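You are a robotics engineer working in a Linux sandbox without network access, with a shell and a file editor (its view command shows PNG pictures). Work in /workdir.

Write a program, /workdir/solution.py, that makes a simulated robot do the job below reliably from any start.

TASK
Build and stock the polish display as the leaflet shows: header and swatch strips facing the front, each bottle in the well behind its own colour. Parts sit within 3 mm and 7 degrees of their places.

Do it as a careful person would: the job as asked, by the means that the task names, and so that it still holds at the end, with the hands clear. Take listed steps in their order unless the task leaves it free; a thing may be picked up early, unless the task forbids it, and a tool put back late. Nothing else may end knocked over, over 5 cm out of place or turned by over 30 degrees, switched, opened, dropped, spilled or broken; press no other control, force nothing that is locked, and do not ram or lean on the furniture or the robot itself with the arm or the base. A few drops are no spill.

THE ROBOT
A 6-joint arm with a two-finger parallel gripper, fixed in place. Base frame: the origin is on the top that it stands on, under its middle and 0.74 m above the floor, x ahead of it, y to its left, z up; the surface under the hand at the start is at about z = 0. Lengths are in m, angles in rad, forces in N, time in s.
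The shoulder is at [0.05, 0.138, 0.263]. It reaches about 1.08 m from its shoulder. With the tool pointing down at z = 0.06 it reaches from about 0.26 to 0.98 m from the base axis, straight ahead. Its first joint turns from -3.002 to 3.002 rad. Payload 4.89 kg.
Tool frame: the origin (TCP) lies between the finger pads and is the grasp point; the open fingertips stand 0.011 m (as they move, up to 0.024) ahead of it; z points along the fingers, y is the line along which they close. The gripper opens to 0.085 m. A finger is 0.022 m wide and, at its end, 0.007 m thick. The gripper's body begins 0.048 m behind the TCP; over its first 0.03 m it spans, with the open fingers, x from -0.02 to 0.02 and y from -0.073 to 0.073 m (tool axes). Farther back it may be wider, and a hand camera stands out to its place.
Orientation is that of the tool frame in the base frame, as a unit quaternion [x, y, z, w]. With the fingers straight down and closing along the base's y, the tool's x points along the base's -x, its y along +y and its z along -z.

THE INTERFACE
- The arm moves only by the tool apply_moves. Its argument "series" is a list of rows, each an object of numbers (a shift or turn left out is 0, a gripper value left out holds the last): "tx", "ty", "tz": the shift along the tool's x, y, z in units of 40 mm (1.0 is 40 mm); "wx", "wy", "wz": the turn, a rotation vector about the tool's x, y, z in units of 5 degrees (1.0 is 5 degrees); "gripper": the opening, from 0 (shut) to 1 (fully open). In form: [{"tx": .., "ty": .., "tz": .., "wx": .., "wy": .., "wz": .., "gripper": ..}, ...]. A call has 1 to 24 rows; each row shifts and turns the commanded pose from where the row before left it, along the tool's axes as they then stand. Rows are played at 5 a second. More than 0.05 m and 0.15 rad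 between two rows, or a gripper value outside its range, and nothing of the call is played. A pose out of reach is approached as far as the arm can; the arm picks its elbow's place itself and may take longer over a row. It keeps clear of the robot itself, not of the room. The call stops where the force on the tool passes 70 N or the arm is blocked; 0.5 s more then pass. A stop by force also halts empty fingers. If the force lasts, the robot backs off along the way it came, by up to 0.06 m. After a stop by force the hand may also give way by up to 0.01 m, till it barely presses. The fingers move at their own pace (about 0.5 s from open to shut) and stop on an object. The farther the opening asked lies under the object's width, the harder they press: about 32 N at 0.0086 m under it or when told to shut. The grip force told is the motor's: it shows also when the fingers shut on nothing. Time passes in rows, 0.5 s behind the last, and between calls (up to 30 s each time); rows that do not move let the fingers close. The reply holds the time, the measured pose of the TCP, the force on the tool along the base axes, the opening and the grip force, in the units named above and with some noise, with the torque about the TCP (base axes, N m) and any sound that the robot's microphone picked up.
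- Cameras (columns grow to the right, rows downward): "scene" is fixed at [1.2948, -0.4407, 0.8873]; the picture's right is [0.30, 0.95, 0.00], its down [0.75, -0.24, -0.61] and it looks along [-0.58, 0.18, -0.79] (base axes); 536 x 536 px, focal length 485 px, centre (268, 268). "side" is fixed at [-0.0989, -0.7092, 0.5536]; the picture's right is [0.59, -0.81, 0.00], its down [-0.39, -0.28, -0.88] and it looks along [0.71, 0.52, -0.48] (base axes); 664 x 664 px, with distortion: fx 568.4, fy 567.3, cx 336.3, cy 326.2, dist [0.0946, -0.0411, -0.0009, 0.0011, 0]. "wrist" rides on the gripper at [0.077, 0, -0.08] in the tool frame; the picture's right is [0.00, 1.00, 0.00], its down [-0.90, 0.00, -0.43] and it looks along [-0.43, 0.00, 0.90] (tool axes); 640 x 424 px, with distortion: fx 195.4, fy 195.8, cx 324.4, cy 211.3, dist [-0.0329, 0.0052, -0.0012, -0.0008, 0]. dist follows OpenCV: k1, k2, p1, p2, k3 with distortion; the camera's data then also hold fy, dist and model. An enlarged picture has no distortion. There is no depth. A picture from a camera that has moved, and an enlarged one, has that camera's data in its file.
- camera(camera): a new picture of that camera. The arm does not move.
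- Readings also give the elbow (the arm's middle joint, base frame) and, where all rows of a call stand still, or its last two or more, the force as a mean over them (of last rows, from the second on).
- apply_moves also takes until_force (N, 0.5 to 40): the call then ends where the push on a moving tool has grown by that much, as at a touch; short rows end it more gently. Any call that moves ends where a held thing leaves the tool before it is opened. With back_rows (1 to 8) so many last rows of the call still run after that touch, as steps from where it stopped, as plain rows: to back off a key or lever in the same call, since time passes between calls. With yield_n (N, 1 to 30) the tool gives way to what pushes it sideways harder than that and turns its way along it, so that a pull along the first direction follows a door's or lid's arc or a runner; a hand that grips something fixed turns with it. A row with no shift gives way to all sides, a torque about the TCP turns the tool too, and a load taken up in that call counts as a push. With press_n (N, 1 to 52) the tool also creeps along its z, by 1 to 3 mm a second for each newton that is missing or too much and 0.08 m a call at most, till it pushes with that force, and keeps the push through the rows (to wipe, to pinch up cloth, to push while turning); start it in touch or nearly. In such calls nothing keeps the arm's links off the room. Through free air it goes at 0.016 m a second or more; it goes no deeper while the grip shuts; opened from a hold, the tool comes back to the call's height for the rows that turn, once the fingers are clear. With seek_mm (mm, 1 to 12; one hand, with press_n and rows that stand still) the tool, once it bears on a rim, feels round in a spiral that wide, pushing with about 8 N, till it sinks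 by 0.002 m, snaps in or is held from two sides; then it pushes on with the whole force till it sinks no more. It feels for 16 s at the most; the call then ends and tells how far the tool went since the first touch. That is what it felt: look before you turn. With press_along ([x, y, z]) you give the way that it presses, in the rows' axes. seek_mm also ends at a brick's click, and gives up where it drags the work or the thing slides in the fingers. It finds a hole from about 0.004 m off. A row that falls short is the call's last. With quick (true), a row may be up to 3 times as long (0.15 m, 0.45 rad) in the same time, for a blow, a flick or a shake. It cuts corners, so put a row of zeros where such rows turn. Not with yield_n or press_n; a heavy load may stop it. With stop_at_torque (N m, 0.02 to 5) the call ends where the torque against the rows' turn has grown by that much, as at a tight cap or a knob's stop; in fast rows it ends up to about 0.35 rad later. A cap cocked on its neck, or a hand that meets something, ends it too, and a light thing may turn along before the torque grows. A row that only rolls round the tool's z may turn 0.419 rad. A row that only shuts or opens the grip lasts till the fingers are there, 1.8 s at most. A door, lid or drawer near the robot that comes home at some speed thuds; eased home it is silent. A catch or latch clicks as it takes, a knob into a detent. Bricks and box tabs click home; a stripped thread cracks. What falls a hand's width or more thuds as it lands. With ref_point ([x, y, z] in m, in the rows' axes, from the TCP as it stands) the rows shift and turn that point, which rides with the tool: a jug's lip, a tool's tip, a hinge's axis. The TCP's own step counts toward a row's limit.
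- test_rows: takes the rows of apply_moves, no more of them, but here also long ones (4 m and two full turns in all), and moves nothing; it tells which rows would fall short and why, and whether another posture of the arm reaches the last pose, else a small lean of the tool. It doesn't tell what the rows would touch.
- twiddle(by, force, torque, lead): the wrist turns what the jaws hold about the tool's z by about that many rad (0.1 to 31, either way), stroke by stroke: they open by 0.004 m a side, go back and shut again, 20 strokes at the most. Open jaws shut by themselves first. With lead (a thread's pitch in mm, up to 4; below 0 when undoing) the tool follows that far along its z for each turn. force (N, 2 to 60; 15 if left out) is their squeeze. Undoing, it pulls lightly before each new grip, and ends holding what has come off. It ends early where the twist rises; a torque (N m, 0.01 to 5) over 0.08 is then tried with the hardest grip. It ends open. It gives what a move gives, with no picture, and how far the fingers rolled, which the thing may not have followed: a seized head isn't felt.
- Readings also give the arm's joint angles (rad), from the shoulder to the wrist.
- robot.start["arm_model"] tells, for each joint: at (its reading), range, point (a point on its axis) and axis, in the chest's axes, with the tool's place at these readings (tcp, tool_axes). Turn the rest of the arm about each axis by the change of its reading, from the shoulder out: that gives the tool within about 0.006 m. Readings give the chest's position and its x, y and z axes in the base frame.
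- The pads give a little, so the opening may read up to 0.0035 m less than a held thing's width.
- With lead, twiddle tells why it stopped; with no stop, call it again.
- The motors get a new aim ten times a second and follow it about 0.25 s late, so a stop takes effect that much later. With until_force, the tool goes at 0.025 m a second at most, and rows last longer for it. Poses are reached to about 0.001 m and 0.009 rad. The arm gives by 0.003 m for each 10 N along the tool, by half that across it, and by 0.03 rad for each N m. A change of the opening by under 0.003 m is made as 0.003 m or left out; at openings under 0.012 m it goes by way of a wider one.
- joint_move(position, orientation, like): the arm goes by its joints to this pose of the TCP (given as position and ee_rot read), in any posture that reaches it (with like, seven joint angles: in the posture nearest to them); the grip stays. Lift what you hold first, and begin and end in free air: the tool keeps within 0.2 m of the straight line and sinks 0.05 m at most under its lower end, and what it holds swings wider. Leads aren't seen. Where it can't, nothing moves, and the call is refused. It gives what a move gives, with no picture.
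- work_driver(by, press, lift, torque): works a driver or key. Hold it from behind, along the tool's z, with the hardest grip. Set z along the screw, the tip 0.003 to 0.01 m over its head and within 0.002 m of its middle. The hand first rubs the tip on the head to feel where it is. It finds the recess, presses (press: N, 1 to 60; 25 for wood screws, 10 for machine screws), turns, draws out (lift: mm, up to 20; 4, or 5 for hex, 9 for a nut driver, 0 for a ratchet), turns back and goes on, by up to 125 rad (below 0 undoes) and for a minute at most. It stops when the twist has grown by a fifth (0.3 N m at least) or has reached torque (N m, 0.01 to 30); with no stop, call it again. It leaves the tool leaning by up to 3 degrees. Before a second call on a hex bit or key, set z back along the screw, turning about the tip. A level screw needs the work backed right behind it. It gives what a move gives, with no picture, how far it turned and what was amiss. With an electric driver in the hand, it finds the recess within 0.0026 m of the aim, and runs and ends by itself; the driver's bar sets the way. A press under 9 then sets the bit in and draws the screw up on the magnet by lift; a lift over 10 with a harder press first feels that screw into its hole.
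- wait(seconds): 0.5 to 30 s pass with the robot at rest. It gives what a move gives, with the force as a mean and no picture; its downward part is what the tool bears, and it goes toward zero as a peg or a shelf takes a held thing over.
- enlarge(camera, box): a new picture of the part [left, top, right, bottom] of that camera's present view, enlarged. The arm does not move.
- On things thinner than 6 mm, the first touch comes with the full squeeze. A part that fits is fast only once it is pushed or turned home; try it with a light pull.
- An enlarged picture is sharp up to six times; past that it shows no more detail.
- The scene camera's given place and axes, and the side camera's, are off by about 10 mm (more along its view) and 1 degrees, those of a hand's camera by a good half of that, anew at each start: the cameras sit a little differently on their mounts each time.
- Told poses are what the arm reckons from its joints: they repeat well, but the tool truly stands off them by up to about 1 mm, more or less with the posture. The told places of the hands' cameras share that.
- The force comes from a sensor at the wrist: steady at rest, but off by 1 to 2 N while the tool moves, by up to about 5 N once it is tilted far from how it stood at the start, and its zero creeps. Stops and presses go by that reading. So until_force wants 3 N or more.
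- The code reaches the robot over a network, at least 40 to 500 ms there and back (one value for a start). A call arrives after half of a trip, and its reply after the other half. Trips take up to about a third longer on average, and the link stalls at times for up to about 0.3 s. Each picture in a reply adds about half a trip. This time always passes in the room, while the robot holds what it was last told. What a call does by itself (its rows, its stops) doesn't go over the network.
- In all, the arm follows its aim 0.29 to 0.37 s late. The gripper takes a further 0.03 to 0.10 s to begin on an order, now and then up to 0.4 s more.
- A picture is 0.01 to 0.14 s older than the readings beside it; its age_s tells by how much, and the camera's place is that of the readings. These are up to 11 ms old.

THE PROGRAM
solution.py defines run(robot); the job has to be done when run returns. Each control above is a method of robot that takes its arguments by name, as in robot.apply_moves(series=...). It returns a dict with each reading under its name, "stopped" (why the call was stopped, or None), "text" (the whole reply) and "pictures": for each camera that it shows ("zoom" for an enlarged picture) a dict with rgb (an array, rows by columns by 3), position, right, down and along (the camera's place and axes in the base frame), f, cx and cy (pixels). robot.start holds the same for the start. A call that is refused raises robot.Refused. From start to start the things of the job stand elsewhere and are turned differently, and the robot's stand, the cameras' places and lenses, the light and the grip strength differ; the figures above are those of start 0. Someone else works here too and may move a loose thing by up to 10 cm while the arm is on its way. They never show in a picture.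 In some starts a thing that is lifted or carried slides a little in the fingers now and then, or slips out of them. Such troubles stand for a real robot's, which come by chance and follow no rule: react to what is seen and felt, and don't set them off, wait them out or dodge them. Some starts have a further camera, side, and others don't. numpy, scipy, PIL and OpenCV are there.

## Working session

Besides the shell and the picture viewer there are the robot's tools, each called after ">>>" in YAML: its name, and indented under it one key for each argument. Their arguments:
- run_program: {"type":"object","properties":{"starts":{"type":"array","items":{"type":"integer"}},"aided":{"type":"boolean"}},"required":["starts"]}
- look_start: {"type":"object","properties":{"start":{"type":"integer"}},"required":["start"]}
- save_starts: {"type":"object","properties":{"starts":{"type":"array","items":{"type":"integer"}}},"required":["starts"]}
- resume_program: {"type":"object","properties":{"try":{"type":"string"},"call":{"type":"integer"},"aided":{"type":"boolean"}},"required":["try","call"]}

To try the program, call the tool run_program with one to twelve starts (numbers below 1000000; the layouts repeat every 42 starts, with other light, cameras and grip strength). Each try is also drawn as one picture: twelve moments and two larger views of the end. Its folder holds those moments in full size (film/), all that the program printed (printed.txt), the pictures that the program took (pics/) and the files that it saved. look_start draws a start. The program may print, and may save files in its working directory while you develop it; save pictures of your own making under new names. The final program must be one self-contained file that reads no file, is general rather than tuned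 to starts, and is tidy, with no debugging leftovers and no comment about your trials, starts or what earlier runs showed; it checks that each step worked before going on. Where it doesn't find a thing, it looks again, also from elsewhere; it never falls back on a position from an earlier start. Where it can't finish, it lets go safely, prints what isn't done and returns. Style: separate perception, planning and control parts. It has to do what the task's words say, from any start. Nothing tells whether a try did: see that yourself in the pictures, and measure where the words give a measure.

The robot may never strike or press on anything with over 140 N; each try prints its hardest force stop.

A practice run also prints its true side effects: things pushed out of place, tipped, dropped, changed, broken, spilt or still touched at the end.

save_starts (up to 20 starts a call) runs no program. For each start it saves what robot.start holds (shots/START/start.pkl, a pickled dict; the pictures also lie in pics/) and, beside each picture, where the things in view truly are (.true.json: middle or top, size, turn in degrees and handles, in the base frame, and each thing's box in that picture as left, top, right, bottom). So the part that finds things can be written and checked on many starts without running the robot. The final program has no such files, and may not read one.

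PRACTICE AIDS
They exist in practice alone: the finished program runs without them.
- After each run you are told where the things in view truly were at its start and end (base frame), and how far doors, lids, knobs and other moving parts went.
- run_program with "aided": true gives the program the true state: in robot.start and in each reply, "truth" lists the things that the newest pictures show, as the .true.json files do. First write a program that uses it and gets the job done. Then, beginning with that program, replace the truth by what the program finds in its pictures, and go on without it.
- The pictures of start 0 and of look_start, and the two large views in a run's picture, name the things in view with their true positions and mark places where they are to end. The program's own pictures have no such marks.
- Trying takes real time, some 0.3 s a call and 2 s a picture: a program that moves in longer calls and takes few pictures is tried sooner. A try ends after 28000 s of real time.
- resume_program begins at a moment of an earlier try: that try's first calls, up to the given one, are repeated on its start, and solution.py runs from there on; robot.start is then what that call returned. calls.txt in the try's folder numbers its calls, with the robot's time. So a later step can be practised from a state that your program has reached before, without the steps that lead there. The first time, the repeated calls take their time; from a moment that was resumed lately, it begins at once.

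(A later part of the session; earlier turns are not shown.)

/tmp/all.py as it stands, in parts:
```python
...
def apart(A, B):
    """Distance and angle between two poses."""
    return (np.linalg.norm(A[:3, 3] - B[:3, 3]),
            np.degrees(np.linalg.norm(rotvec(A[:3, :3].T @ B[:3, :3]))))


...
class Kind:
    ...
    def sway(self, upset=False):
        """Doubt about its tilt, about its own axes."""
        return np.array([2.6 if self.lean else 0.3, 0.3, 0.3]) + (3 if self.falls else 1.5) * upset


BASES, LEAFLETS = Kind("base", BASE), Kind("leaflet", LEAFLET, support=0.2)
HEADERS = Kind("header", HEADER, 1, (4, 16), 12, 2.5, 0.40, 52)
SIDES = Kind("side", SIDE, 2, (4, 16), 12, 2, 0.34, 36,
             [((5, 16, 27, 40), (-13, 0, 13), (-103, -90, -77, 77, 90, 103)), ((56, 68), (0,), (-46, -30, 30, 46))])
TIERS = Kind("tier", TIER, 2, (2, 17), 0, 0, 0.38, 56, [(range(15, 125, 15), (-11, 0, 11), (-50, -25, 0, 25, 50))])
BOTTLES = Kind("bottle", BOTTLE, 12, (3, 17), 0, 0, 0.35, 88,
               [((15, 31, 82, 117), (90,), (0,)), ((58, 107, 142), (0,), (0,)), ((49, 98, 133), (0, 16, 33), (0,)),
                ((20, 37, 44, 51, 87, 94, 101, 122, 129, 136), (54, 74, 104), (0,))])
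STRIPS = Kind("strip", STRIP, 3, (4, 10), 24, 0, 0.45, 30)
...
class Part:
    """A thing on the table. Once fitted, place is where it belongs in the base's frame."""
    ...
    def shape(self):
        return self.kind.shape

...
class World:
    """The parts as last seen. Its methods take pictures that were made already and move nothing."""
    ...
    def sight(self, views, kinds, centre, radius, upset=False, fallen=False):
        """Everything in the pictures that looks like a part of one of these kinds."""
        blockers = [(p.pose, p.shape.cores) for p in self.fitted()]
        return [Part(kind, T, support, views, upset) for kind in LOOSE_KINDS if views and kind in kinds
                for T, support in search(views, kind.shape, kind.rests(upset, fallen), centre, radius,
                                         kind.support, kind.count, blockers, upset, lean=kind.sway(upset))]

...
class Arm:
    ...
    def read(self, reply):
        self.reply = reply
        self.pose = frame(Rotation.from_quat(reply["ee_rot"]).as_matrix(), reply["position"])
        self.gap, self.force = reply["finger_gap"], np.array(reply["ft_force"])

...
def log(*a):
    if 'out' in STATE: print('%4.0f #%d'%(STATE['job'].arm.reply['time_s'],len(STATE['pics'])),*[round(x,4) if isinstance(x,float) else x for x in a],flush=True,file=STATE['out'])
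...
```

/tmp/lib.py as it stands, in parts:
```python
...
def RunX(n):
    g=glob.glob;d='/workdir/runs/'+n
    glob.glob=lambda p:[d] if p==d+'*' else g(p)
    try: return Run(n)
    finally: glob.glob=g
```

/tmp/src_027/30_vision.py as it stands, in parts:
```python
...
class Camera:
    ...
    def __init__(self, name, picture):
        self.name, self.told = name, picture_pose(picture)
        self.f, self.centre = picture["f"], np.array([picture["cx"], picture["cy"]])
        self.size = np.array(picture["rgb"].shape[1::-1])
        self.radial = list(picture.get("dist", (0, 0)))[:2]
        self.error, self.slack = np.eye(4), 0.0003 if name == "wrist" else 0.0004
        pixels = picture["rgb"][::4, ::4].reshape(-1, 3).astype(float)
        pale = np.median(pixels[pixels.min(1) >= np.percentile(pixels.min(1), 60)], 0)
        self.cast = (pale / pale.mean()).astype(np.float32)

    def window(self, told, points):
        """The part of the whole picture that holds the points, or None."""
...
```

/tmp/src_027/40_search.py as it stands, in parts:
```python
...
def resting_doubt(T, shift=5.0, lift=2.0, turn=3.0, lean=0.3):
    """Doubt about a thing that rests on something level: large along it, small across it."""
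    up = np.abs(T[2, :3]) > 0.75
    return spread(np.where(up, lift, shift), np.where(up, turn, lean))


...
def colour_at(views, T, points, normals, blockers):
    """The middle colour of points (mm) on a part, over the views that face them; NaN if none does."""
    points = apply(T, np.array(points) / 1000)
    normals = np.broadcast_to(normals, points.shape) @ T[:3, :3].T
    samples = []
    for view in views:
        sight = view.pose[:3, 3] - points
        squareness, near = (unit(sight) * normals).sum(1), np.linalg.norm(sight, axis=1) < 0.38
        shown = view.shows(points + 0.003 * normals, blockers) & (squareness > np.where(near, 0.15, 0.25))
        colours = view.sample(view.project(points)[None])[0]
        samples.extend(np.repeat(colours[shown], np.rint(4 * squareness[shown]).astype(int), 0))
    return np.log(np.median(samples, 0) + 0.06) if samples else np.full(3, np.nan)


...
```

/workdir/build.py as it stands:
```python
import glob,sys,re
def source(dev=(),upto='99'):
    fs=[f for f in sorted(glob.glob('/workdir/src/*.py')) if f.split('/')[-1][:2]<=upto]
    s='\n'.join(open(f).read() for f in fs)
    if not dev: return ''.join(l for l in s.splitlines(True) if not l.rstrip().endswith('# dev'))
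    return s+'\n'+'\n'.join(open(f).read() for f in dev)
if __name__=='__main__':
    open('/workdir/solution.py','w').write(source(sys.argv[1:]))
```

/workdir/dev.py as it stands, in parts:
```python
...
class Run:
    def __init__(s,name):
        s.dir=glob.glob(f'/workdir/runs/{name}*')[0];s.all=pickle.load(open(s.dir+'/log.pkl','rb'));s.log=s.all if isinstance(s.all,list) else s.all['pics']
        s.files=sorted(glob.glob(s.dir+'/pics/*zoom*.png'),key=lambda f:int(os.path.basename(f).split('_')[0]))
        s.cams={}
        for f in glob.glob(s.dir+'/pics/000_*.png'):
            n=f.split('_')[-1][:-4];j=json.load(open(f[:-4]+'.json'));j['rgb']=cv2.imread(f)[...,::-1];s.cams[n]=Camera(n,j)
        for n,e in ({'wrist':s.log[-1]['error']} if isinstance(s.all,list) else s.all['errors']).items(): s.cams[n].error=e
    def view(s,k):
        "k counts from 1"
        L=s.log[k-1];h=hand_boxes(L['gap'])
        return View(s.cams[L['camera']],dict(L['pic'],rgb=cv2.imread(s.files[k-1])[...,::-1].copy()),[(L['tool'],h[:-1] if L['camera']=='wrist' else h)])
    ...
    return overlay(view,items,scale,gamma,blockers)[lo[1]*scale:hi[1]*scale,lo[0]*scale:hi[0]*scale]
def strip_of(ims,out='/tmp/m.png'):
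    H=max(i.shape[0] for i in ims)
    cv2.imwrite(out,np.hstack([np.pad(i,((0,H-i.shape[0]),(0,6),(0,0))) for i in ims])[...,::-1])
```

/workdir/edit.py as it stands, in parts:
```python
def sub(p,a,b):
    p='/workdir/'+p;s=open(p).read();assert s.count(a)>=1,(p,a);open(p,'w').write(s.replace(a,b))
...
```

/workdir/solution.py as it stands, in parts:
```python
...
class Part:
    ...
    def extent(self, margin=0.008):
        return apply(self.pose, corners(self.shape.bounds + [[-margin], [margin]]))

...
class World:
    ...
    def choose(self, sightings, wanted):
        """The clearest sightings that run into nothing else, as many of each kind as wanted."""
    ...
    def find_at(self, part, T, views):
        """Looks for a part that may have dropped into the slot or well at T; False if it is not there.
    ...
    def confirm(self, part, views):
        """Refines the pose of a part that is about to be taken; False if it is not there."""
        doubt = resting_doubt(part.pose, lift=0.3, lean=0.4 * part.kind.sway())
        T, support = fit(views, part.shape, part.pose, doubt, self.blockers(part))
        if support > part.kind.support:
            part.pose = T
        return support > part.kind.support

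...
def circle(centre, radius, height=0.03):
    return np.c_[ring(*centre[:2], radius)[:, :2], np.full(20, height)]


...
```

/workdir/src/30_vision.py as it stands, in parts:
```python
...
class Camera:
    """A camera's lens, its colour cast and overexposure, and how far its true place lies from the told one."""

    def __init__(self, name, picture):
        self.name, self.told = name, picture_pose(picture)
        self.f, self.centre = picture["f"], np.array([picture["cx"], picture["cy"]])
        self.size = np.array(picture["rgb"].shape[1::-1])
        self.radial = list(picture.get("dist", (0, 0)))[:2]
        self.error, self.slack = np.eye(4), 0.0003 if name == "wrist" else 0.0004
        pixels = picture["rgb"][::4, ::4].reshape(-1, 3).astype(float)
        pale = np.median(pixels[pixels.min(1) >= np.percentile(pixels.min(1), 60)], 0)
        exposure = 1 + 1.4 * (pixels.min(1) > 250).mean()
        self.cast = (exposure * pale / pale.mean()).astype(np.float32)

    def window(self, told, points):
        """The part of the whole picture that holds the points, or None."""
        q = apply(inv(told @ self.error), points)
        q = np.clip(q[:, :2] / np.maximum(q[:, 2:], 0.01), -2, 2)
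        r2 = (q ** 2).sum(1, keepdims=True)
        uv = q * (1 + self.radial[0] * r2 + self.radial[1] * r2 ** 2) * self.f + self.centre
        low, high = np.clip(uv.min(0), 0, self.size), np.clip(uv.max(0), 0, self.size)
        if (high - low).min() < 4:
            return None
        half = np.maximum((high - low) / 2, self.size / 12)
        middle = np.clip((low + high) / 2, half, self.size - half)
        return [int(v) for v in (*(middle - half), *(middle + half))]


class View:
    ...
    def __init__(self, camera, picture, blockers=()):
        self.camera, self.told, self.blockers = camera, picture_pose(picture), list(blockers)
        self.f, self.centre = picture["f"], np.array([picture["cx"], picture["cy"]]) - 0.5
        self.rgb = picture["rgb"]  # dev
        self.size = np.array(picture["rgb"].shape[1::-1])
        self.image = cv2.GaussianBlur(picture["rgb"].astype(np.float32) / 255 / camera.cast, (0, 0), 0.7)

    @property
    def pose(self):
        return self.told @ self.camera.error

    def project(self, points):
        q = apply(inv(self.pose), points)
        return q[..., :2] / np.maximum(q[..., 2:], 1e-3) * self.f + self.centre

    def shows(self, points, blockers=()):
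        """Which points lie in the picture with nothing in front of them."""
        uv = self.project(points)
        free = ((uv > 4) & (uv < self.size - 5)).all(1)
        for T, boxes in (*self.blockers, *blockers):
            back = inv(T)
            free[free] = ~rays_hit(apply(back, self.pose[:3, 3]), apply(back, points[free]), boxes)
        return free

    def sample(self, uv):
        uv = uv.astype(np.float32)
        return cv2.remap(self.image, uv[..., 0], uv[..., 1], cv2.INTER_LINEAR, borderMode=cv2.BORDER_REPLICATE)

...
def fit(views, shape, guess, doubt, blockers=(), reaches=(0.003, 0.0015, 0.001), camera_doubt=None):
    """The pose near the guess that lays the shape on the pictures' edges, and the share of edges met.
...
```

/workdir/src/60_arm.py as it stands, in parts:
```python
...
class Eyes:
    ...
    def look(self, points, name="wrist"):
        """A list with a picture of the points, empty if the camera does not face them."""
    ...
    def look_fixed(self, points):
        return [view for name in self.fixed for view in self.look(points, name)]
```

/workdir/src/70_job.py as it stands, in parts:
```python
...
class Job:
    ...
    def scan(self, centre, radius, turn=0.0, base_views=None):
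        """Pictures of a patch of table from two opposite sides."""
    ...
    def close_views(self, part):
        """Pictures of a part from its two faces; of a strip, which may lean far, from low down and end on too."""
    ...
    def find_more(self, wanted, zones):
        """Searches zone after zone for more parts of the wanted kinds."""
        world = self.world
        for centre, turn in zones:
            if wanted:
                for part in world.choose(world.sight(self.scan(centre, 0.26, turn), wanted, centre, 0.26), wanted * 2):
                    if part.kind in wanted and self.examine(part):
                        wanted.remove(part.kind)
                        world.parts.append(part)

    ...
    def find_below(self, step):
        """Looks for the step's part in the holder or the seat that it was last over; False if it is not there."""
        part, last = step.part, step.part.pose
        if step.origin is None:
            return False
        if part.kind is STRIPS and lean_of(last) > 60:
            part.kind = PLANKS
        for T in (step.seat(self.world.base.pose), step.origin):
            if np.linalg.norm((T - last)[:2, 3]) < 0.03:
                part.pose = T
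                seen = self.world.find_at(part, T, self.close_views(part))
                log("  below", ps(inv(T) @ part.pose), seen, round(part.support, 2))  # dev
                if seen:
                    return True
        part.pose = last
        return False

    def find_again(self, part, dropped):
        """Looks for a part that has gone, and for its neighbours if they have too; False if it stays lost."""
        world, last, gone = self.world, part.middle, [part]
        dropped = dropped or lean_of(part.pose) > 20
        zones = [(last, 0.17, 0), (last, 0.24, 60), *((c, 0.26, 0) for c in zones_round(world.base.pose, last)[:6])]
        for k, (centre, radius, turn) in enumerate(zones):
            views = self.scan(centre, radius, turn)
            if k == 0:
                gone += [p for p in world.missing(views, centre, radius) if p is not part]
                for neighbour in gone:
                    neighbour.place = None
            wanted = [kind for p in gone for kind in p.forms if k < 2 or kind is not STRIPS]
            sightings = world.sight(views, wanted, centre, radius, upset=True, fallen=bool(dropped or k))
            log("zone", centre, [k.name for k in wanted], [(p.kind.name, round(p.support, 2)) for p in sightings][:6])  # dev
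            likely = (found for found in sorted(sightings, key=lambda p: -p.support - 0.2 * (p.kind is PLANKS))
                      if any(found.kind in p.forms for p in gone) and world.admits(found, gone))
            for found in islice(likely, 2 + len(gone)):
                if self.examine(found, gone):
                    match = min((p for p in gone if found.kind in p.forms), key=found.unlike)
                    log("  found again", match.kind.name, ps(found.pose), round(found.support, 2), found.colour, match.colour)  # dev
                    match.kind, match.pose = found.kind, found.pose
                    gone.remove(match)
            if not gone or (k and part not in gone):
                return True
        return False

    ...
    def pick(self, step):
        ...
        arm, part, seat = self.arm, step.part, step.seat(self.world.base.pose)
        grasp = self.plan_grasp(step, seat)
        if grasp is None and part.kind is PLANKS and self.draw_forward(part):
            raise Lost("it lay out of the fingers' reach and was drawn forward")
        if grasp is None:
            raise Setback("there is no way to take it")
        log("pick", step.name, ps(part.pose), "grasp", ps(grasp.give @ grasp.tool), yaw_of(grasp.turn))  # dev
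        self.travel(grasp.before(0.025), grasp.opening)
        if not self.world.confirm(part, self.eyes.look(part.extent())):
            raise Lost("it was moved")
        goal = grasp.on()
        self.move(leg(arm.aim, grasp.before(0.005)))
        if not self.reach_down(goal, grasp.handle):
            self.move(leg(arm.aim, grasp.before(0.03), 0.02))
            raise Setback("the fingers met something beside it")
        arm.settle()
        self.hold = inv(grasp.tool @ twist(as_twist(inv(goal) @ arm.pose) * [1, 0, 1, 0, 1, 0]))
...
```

```bash
cd /workdir && cp -r src /tmp/src_030 && cat > /tmp/e9.py <<'EOF'
from edit import *
sub('src/30_vision.py','''        exposure = 1 + 1.4 * (pixels.min(1) > 250).mean()
        self.cast = (exposure * pale / pale.mean()).astype(np.float32)
''','''        self.cast = (pale / pale.mean()).astype(np.float32)
        self.gamma = float(1 + 3.5 * (pixels.min(1) > 250).mean())
''')
sub('src/30_vision.py','''"""A camera's lens, its colour cast and overexposure, and how far its true place lies from the told one."""''',
'''"""A camera's lens, its colour cast, and how far its true place lies from the told one.

    If it overexposes, its gamma spreads the bright tones.
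    """''')
sub('src/30_vision.py','''        self.image = cv2.GaussianBlur(picture["rgb"].astype(np.float32) / 255 / camera.cast, (0, 0), 0.7)
''','''        self.image = cv2.GaussianBlur((picture["rgb"] / (255 * camera.cast)) ** camera.gamma, (0, 0), 0.7)
        self.glare = cv2.erode(picture["rgb"].min(2), np.ones((5, 5), np.uint8)) > 248
''')
sub('src/30_vision.py','''        """Which points lie in the picture with nothing in front of them."""
        uv = self.project(points)
        free = ((uv > 4) & (uv < self.size - 5)).all(1)
''','''        """Which points lie in the picture, outside its glare, with nothing in front of them."""
        uv = self.project(points)
        free = ((uv > 4) & (uv < self.size - 5)).all(1)
        free[free] = ~self.glare[tuple(np.rint(uv[free]).astype(int).T[::-1])]
''')
sub('src/40_search.py','''        colours = view.sample(view.project(points)[None])[0]
''','''        colours = view.sample(view.project(points)[None])[0] ** (1 / view.camera.gamma)
''')
EOF
PYTHONPATH=/workdir python /tmp/e9.py; cat > /tmp/d23.py <<'EOF'
exec(open('/tmp/lib.py').read())
R=RunX('028_start22');cam=R.cams['wrist'];print(cam.gamma,R.view(6).image.dtype)
true=[(SIDES,pose((.85,-.25,.004),1)),(SIDES,pose((.951,-.301,.004),1)),(TIERS,pose((.827,-.479,.016),16)),(TIERS,pose((.903,-.369,.016),1)),(HEADERS,pose((.899,-.196,.004),1)),
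 (STRIPS,pose((.595,-.394,.004),-6)),(STRIPS,pose((.588,-.461,.004),-6)),(STRIPS,pose((.5915,-.4275,.004),-6)),(BOTTLES,pose((.222,-.445,.003))),(BOTTLES,pose((.360,-.217,.003)))]
V={k:R.view(k) for k in (6,8,10,12,14,16)};F=[R.view(k) for k,L in enumerate(R.log[:30],1) if L['camera']!='wrist' and L['tag']=='survey']
print([(k,L['camera']) for k,L in enumerate(R.log[:30],1) if L['camera']!='wrist' and L['tag']=='survey'])
for name in ('wrist','fixed'):
    out=[]
    for kind,T in true:
        views=[V[k] for k in {STRIPS:(6,8),BOTTLES:(10,12)}.get(kind,(14,16))] if name=='wrist' else F
        B=[(Q,k.shape.cores) for k,Q in true if Q is not T]
        f=max((fit(views,kind.shape,T@pose(yaw=y),resting_doubt(T,lean=kind.sway()),B) for y in (0,180)),key=lambda f:f[1])
        out.append('%s %.2f(%.1f)'%(kind.name[:2],f[1],1000*apart(f[0],T)[0]))
    print(name,*out)
w=World();w.base=Part(BASES,pose((.6208,-.2406,0),2));w.base.place=np.eye(4);w.parts=[w.base]
for ks,c in (((6,8),(.62,-.37)),((14,16),(.95,-.33))):
    t=time.time();S=w.sight([V[k] for k in ks],[SIDES,TIERS,STRIPS,HEADERS],np.array([*c,0]),0.26)
    print([(p.kind.name,round(p.support,2),int(1000*min(apart(p.pose,T)[0] for k,T in true if k is p.kind))) for p in S],time.time()-t)
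EOF
python /tmp/d23.py
```

```text
3.0851415094339623 float32
[(18, 'scene'), (19, 'scene'), (20, 'scene'), (21, 'side'), (22, 'side'), (23, 'side'), (24, 'scene'), (25, 'side')]
wrist si 0.55(1.0) si 0.52(0.4) ti 0.32(2.5) ti 0.38(2.5) he 0.63(1.3) st 0.53(3.8) st 0.56(4.3) st 0.59(2.7) bo 0.44(0.8) bo 0.52(0.9)
fixed si 0.55(3.1) si 0.50(3.2) ti 0.63(2.5) ti 0.65(1.9) he 0.52(1.0) st 0.68(3.4) st 0.70(2.5) st 0.70(2.8) bo 0.72(1.0) bo 0.70(0.8)
[('header', 0.46, 92), ('side', 0.38, 5), ('strip', 0.59, 2), ('strip', 0.57, 190), ('strip', 0.56, 274), ('strip', 0.5, 3), ('strip', 0.48, 71), ('strip', 0.46, 1)] 4.495055913925171
[('header', 0.61, 1), ('side', 0.54, 1), ('side', 0.52, 0), ('tier', 0.41, 17), ('tier', 0.39, 16), ('strip', 0.56, 257), ('strip', 0.5, 548), ('strip', 0.48, 293), ('strip', 0.47, 216)] 5.7312092781066895
```

```bash
cd /workdir && cat > /tmp/e10.py <<'EOF'
from edit import *
sub('src/60_arm.py','''        return [view for name in self.fixed for view in self.look(points, name)]
''','''        return [view for name in self.fixed for view in self.look(points, name)]

    def backup(self, points):
        """The fixed cameras' pictures if the wrist camera overexposes, since white parts then fade from its own."""
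        return self.look_fixed(points) if self.wrist.gamma > 1.3 else []
''')
sub('src/70_job.py','''                for part in world.choose(world.sight(self.scan(centre, 0.26, turn), wanted, centre, 0.26), wanted * 2):
''','''                views = self.scan(centre, 0.26, turn) + self.eyes.backup(circle(centre, 0.26))
                for part in world.choose(world.sight(views, wanted, centre, 0.26), wanted * 2):
''')
sub('src/70_job.py','''            views = self.scan(centre, radius, turn)
            if k == 0:''','''            views = self.scan(centre, radius, turn) + self.eyes.backup(circle(centre, radius))
            if k == 0:''')
sub('src/70_job.py','''self.world.confirm(part, self.eyes.look(part.extent())):''','''self.world.confirm(part, self.eyes.look(part.extent()) + self.eyes.backup(part.extent(0.02))):''')
sub('src/70_job.py','''self.world.find_at(part, T, self.close_views(part))''','''self.world.find_at(part, T, self.close_views(part) + self.eyes.backup(part.extent(0.02)))''')
EOF
PYTHONPATH=/workdir python /tmp/e10.py; python build.py hooks.py; python -c "import ast;ast.parse(open('solution.py').read())"
```

```text
(no output)
```

>>> run_program:
  starts: [22,2030]
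  aided: true

```text
start 22: the program ran to its end; ended at 1049 s after 808 calls; force stops 0; side effects: none; picture: runs/032_start22/film.png
truly, at the start (base frame, m): display base middle [0.62, -0.241, 0.01], turned 2.0 degrees; stepped side middle [0.85, -0.25, 0.061], turned 1.0 degrees; display tier middle [0.827, -0.479, 0.023], turned 16.0 degrees; stepped side middle [0.951, -0.301, 0.061], turned 1.0 degrees; display tier middle [0.903, -0.369, 0.023], turned 1.0 degrees; header panel middle [0.899, -0.196, 0.065], turned 1.0 degrees; red lacquer bottle middle [0.205, -0.23, 0.042], turned 4.0 degrees; pink lacquer bottle middle [0.36, -0.217, 0.042], turned 4.0 degrees; orange lacquer bottle middle [0.299, -0.439, 0.042], turned 4.0 degrees; yellow lacquer bottle middle [0.216, -0.373, 0.042], turned 4.0 degrees; cream swatch strip middle [0.595, -0.394, 0.017], turned -6.0 degrees; purple lacquer bottle middle [0.377, -0.433, 0.042], turned 4.0 degrees; blue lacquer bottle middle [0.294, -0.367, 0.042], turned 4.0 degrees; teal lacquer bottle middle [0.21, -0.301, 0.042], turned 4.0 degrees; green lacquer bottle middle [0.288, -0.295, 0.042], turned 4.0 degrees; silver swatch strip middle [0.588, -0.461, 0.017], turned -6.0 degrees
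truly, at the end (base frame, m): display base middle [0.621, -0.241, 0.01], turned 2.0 degrees; stepped side middle [0.508, -0.217, 0.063], turned 92.0 degrees; display tier middle [0.621, -0.251, 0.062], turned 2.0 degrees; stepped side middle [0.732, -0.209, 0.063], turned 92.0 degrees; display tier middle [0.619, -0.195, 0.097], turned 2.0 degrees; header panel middle [0.618, -0.158, 0.149], turned 2.0 degrees; red lacquer bottle middle [0.551, -0.303, 0.048], turned -4.0 degrees; pink lacquer bottle middle [0.599, -0.301, 0.048], turned -39.0 degrees; orange lacquer bottle middle [0.647, -0.299, 0.048], turned -7.0 degrees; yellow lacquer bottle middle [0.695, -0.298, 0.048], turned 6.0 degrees; cream swatch strip middle [0.624, -0.326, 0.025], turned 2.0 degrees; purple lacquer bottle middle [0.549, -0.248, 0.097], turned -2.0 degrees; blue lacquer bottle middle [0.597, -0.245, 0.097], turned 172.0 degrees; teal lacquer bottle middle [0.645, -0.243, 0.097], turned 178.0 degrees; green lacquer bottle middle [0.693, -0.241, 0.097], turned 173.0 degrees; silver swatch strip middle [0.622, -0.27, 0.074], turned 2.0 degrees
The display is built and stocked.

start 2030: the program ran to its end; ended at 818 s after 768 calls; force stops 0; side effects: none; picture: runs/032_start2030/film.png
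truly, at the start (base frame, m): display base middle [0.664, -0.213, 0.01], turned -6.0 degrees; stepped side middle [0.931, -0.22, 0.061], turned 6.0 degrees; display tier middle [1.002, -0.417, 0.023], turned 6.0 degrees; stepped side middle [1.036, -0.263, 0.061], turned 6.0 degrees; display tier middle [0.993, -0.334, 0.023], turned 6.0 degrees; header panel middle [0.976, -0.162, 0.065], turned 6.0 degrees; red lacquer bottle middle [0.294, -0.183, 0.042], turned -5.0 degrees; pink lacquer bottle middle [0.449, -0.195, 0.042], turned -5.0 degrees; orange lacquer bottle middle [0.355, -0.404, 0.042], turned -5.0 degrees; yellow lacquer bottle middle [0.283, -0.326, 0.042], turned -5.0 degrees; cream swatch strip middle [0.684, -0.361, 0.017], turned -1.0 degrees; purple lacquer bottle middle [0.432, -0.41, 0.042], turned -5.0 degrees; blue lacquer bottle middle [0.36, -0.332, 0.042], turned -5.0 degrees; teal lacquer bottle middle [0.288, -0.254, 0.042], turned -5.0 degrees; green lacquer bottle middle [0.366, -0.261, 0.042], turned -5.0 degrees; silver swatch strip middle [0.683, -0.429, 0.017], turned -1.0 degrees
truly, at the end (base frame, m): display base middle [0.664, -0.213, 0.01], turned -6.0 degrees; stepped side middle [0.556, -0.173, 0.063], turned 84.0 degrees; display tier middle [0.669, -0.167, 0.097], turned -6.0 degrees; stepped side middle [0.779, -0.197, 0.063], turned 84.0 degrees; display tier middle [0.663, -0.223, 0.062], turned -6.0 degrees; header panel middle [0.673, -0.127, 0.149], turned -6.0 degrees; red lacquer bottle middle [0.586, -0.264, 0.048], turned -40.0 degrees; pink lacquer bottle middle [0.634, -0.27, 0.048], turned -55.0 degrees; orange lacquer bottle middle [0.682, -0.275, 0.048], turned -27.0 degrees; yellow lacquer bottle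 middle [0.73, -0.279, 0.048], turned -27.0 degrees; cream swatch strip middle [0.656, -0.298, 0.025], turned -6.0 degrees; purple lacquer bottle middle [0.592, -0.209, 0.097], turned -37.0 degrees; blue lacquer bottle middle [0.64, -0.214, 0.097], turned -40.0 degrees; teal lacquer bottle middle [0.688, -0.22, 0.097], turned 140.0 degrees; green lacquer bottle middle [0.735, -0.225, 0.097], turned 139.0 degrees; silver swatch strip middle [0.661, -0.242, 0.074], turned -6.0 degrees
The display is built and stocked.
```

```bash
cd /workdir; ls runs/032_start22 runs/032_start22/film | tr '\n' ' '; grep -a "SETBACK\|seated" runs/032_start22/log.txt | awk '{print $(NF-2),$(NF-1),$NF}' | tr '\n' ';'; python -c "
import cv2,glob
for f in sorted(glob.glob('runs/032_start22/film/*'))[-3:]: print(f,cv2.imread(f).shape)"
```

```text
runs/032_start22: calls.txt film film.png log.pkl log.txt pics printed.txt solution.py  runs/032_start22/film: 00_0s.png 01_45s.png 02_84s.png 03_133s.png 04_191s.png 05_264s.png 06_327s.png 07_452s.png 08_617s.png 09_767s.png 10_901s.png 11_1049s.png [-0.31 1.13 0.25];[0.47 0.15 0.58];[0.06 0.48 0.09];[0.32 0.6 0.26];[-0.3 0.45 0.43];[-0.49 0.86 0.11];0.89 0.3 ];[-0.29 0.71 1.52];[-0.27 0.64 0.52];[-0.3 0.59 0.45];[-0.02 0.47 1.25];1.33 0.9 ];1. 0.9 ];[-0.28 0.6 0.85];0.57 0.8 ];[-0.37 0.99 0.69];[0.04 0.89 1.62];[-0.14 0.73 0.77];[-0.13 0.47 0.61];[0.27 0.78 1.36];runs/032_start22/film/09_767s.png (400, 640, 3)
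runs/032_start22/film/10_901s.png (400, 640, 3)
runs/032_start22/film/11_1049s.png (400, 640, 3)
```

View /workdir/runs/032_start22/film.png

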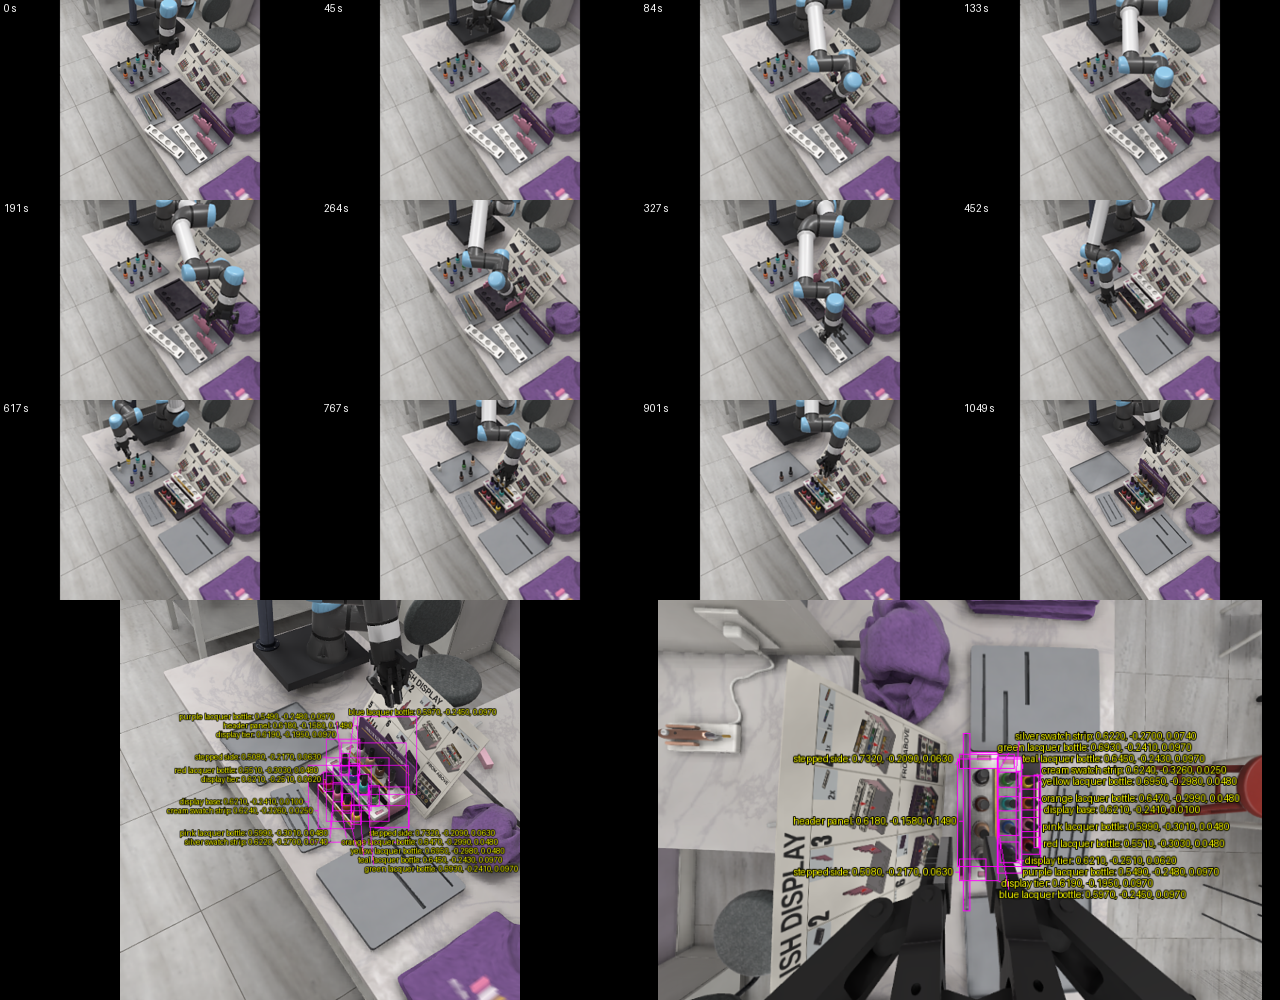

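```bash
cd /workdir && cat > /tmp/end.py <<'EOF'
import sys,glob,os,cv2,numpy as np
def last(d):
    fs=sorted(glob.glob(d+'/pics/*zoom*.png'),key=lambda f:int(os.path.basename(f).split('_')[0]))
    return [cv2.imread(f) for f in fs[-int(os.environ.get('N',8)):]]
rows=[]
for d in sys.argv[1:]:
    ims=[cv2.resize(i,None,fx=230/i.shape[0],fy=230/i.shape[0],interpolation=cv2.INTER_AREA) for i in last(d)]
    r=np.hstack(ims);cv2.putText(r,d.split('_')[-1],(4,18),0,0.6,(0,0,255),2);rows.append(r)
W=max(r.shape[1] for r in rows)
cv2.imwrite('/tmp/m.png',np.vstack([np.pad(r,((0,4),(0,W-r.shape[1]),(0,0))) for r in rows]))
EOF
N=4 python /tmp/end.py runs/032_start22 runs/032_start2030 runs/028_start29 runs/028_start1; ls runs/032_start22/pics | tail -5
```

```text
859_zoom.png
860_zoom.json
860_zoom.png
861_zoom.json
861_zoom.png
```

View /tmp/m.png

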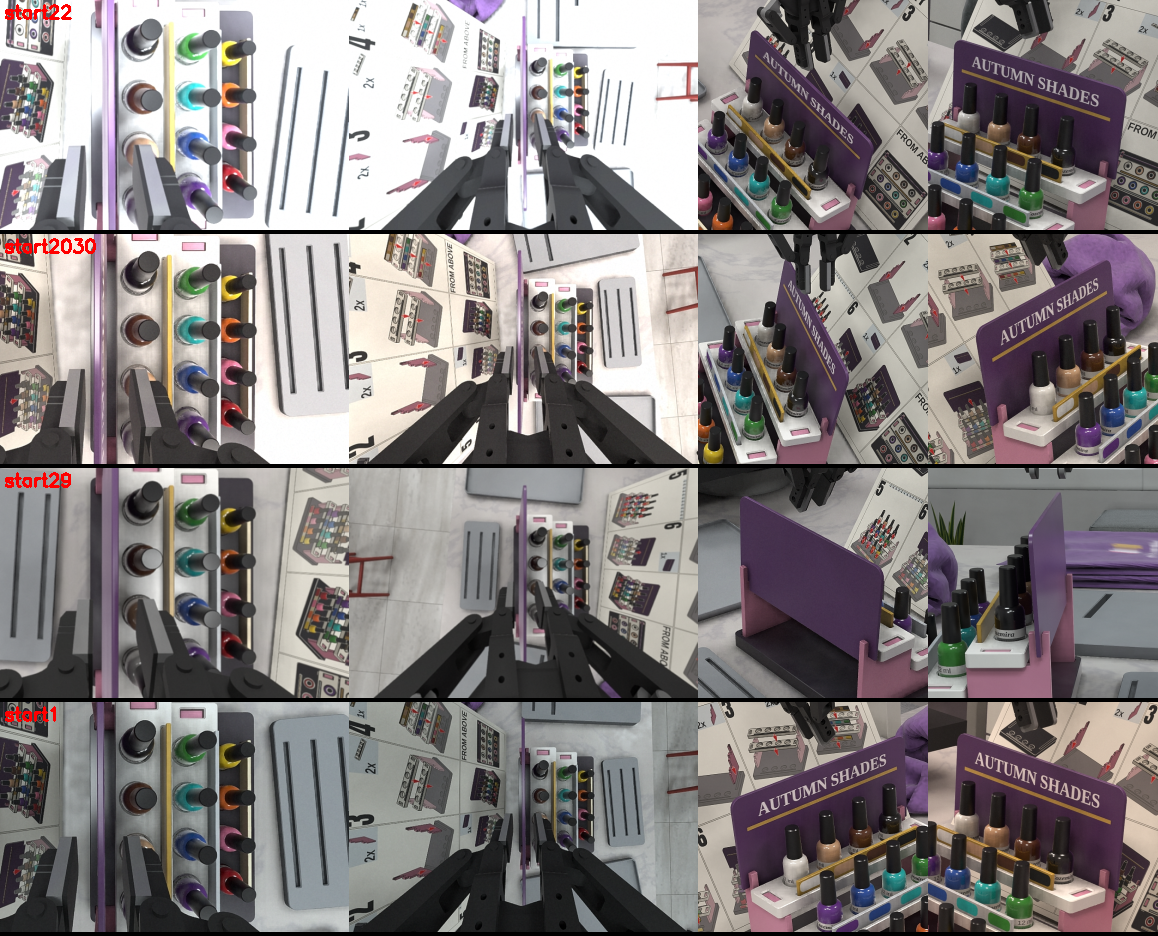

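```bash
cd /workdir && python build.py && cp solution.py /tmp/final_v1.py && python -c "import ast;ast.parse(open('solution.py').read())" && awk 'length>120{print FNR": "length}' solution.py; grep -n "truth\|STATE\|# dev\|open(\|pickle" solution.py; grep -n "^ *#" solution.py | grep -v -- "---" ; tail -16 solution.py
```

```text
19:# Geometry: poses are 4 x 4 matrices, lengths in m, angles in degrees
114:# Models of the parts, written in mm. A part's origin is the middle of its foot
115:# and its front faces -y. An edge sample is a row of: point, tangent, the
116:# normals of the two faces that meet there, and whether their crease shows.
239:# A strip of which it is not known which way round it is, with its length upright. Its ends are sampled densely.
287:# Perception: pictures, and fitting a model to their edges
467:# Perception: searching many poses for a part
640:# Perception: colours, kept as logarithms so that light adds a constant
700:# Perception: what stands where
1017:# Planning: reach, clearance and routes
1114:# Planning: where to look, the leaflet's steps, grasps and the ways into the seats
1386:# Control: the arm, the gripper and the cameras
1501:# The job
1722:            # A tier may lie hard by the other one: the fingertips nudge that aside.
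                if not step.done:
                    self.install(step)
            if not all(step.done or step.kind is BOTTLES for step in due):
                raise Setback(f"not every {kind.name} is in its place")


def run(robot):
    job = Job(robot)
    try:
        job.build()
    except Setback as setback:
        print("Stopped:", setback)
    with suppress(Setback):
        job.rise(max(0.0, 0.36 - job.arm.aim[2, 3]))
    undone = [step.name for step in job.steps if not step.done]
    print("Not done: " + ", ".join(undone) if undone else "The display is built and stocked.")
```

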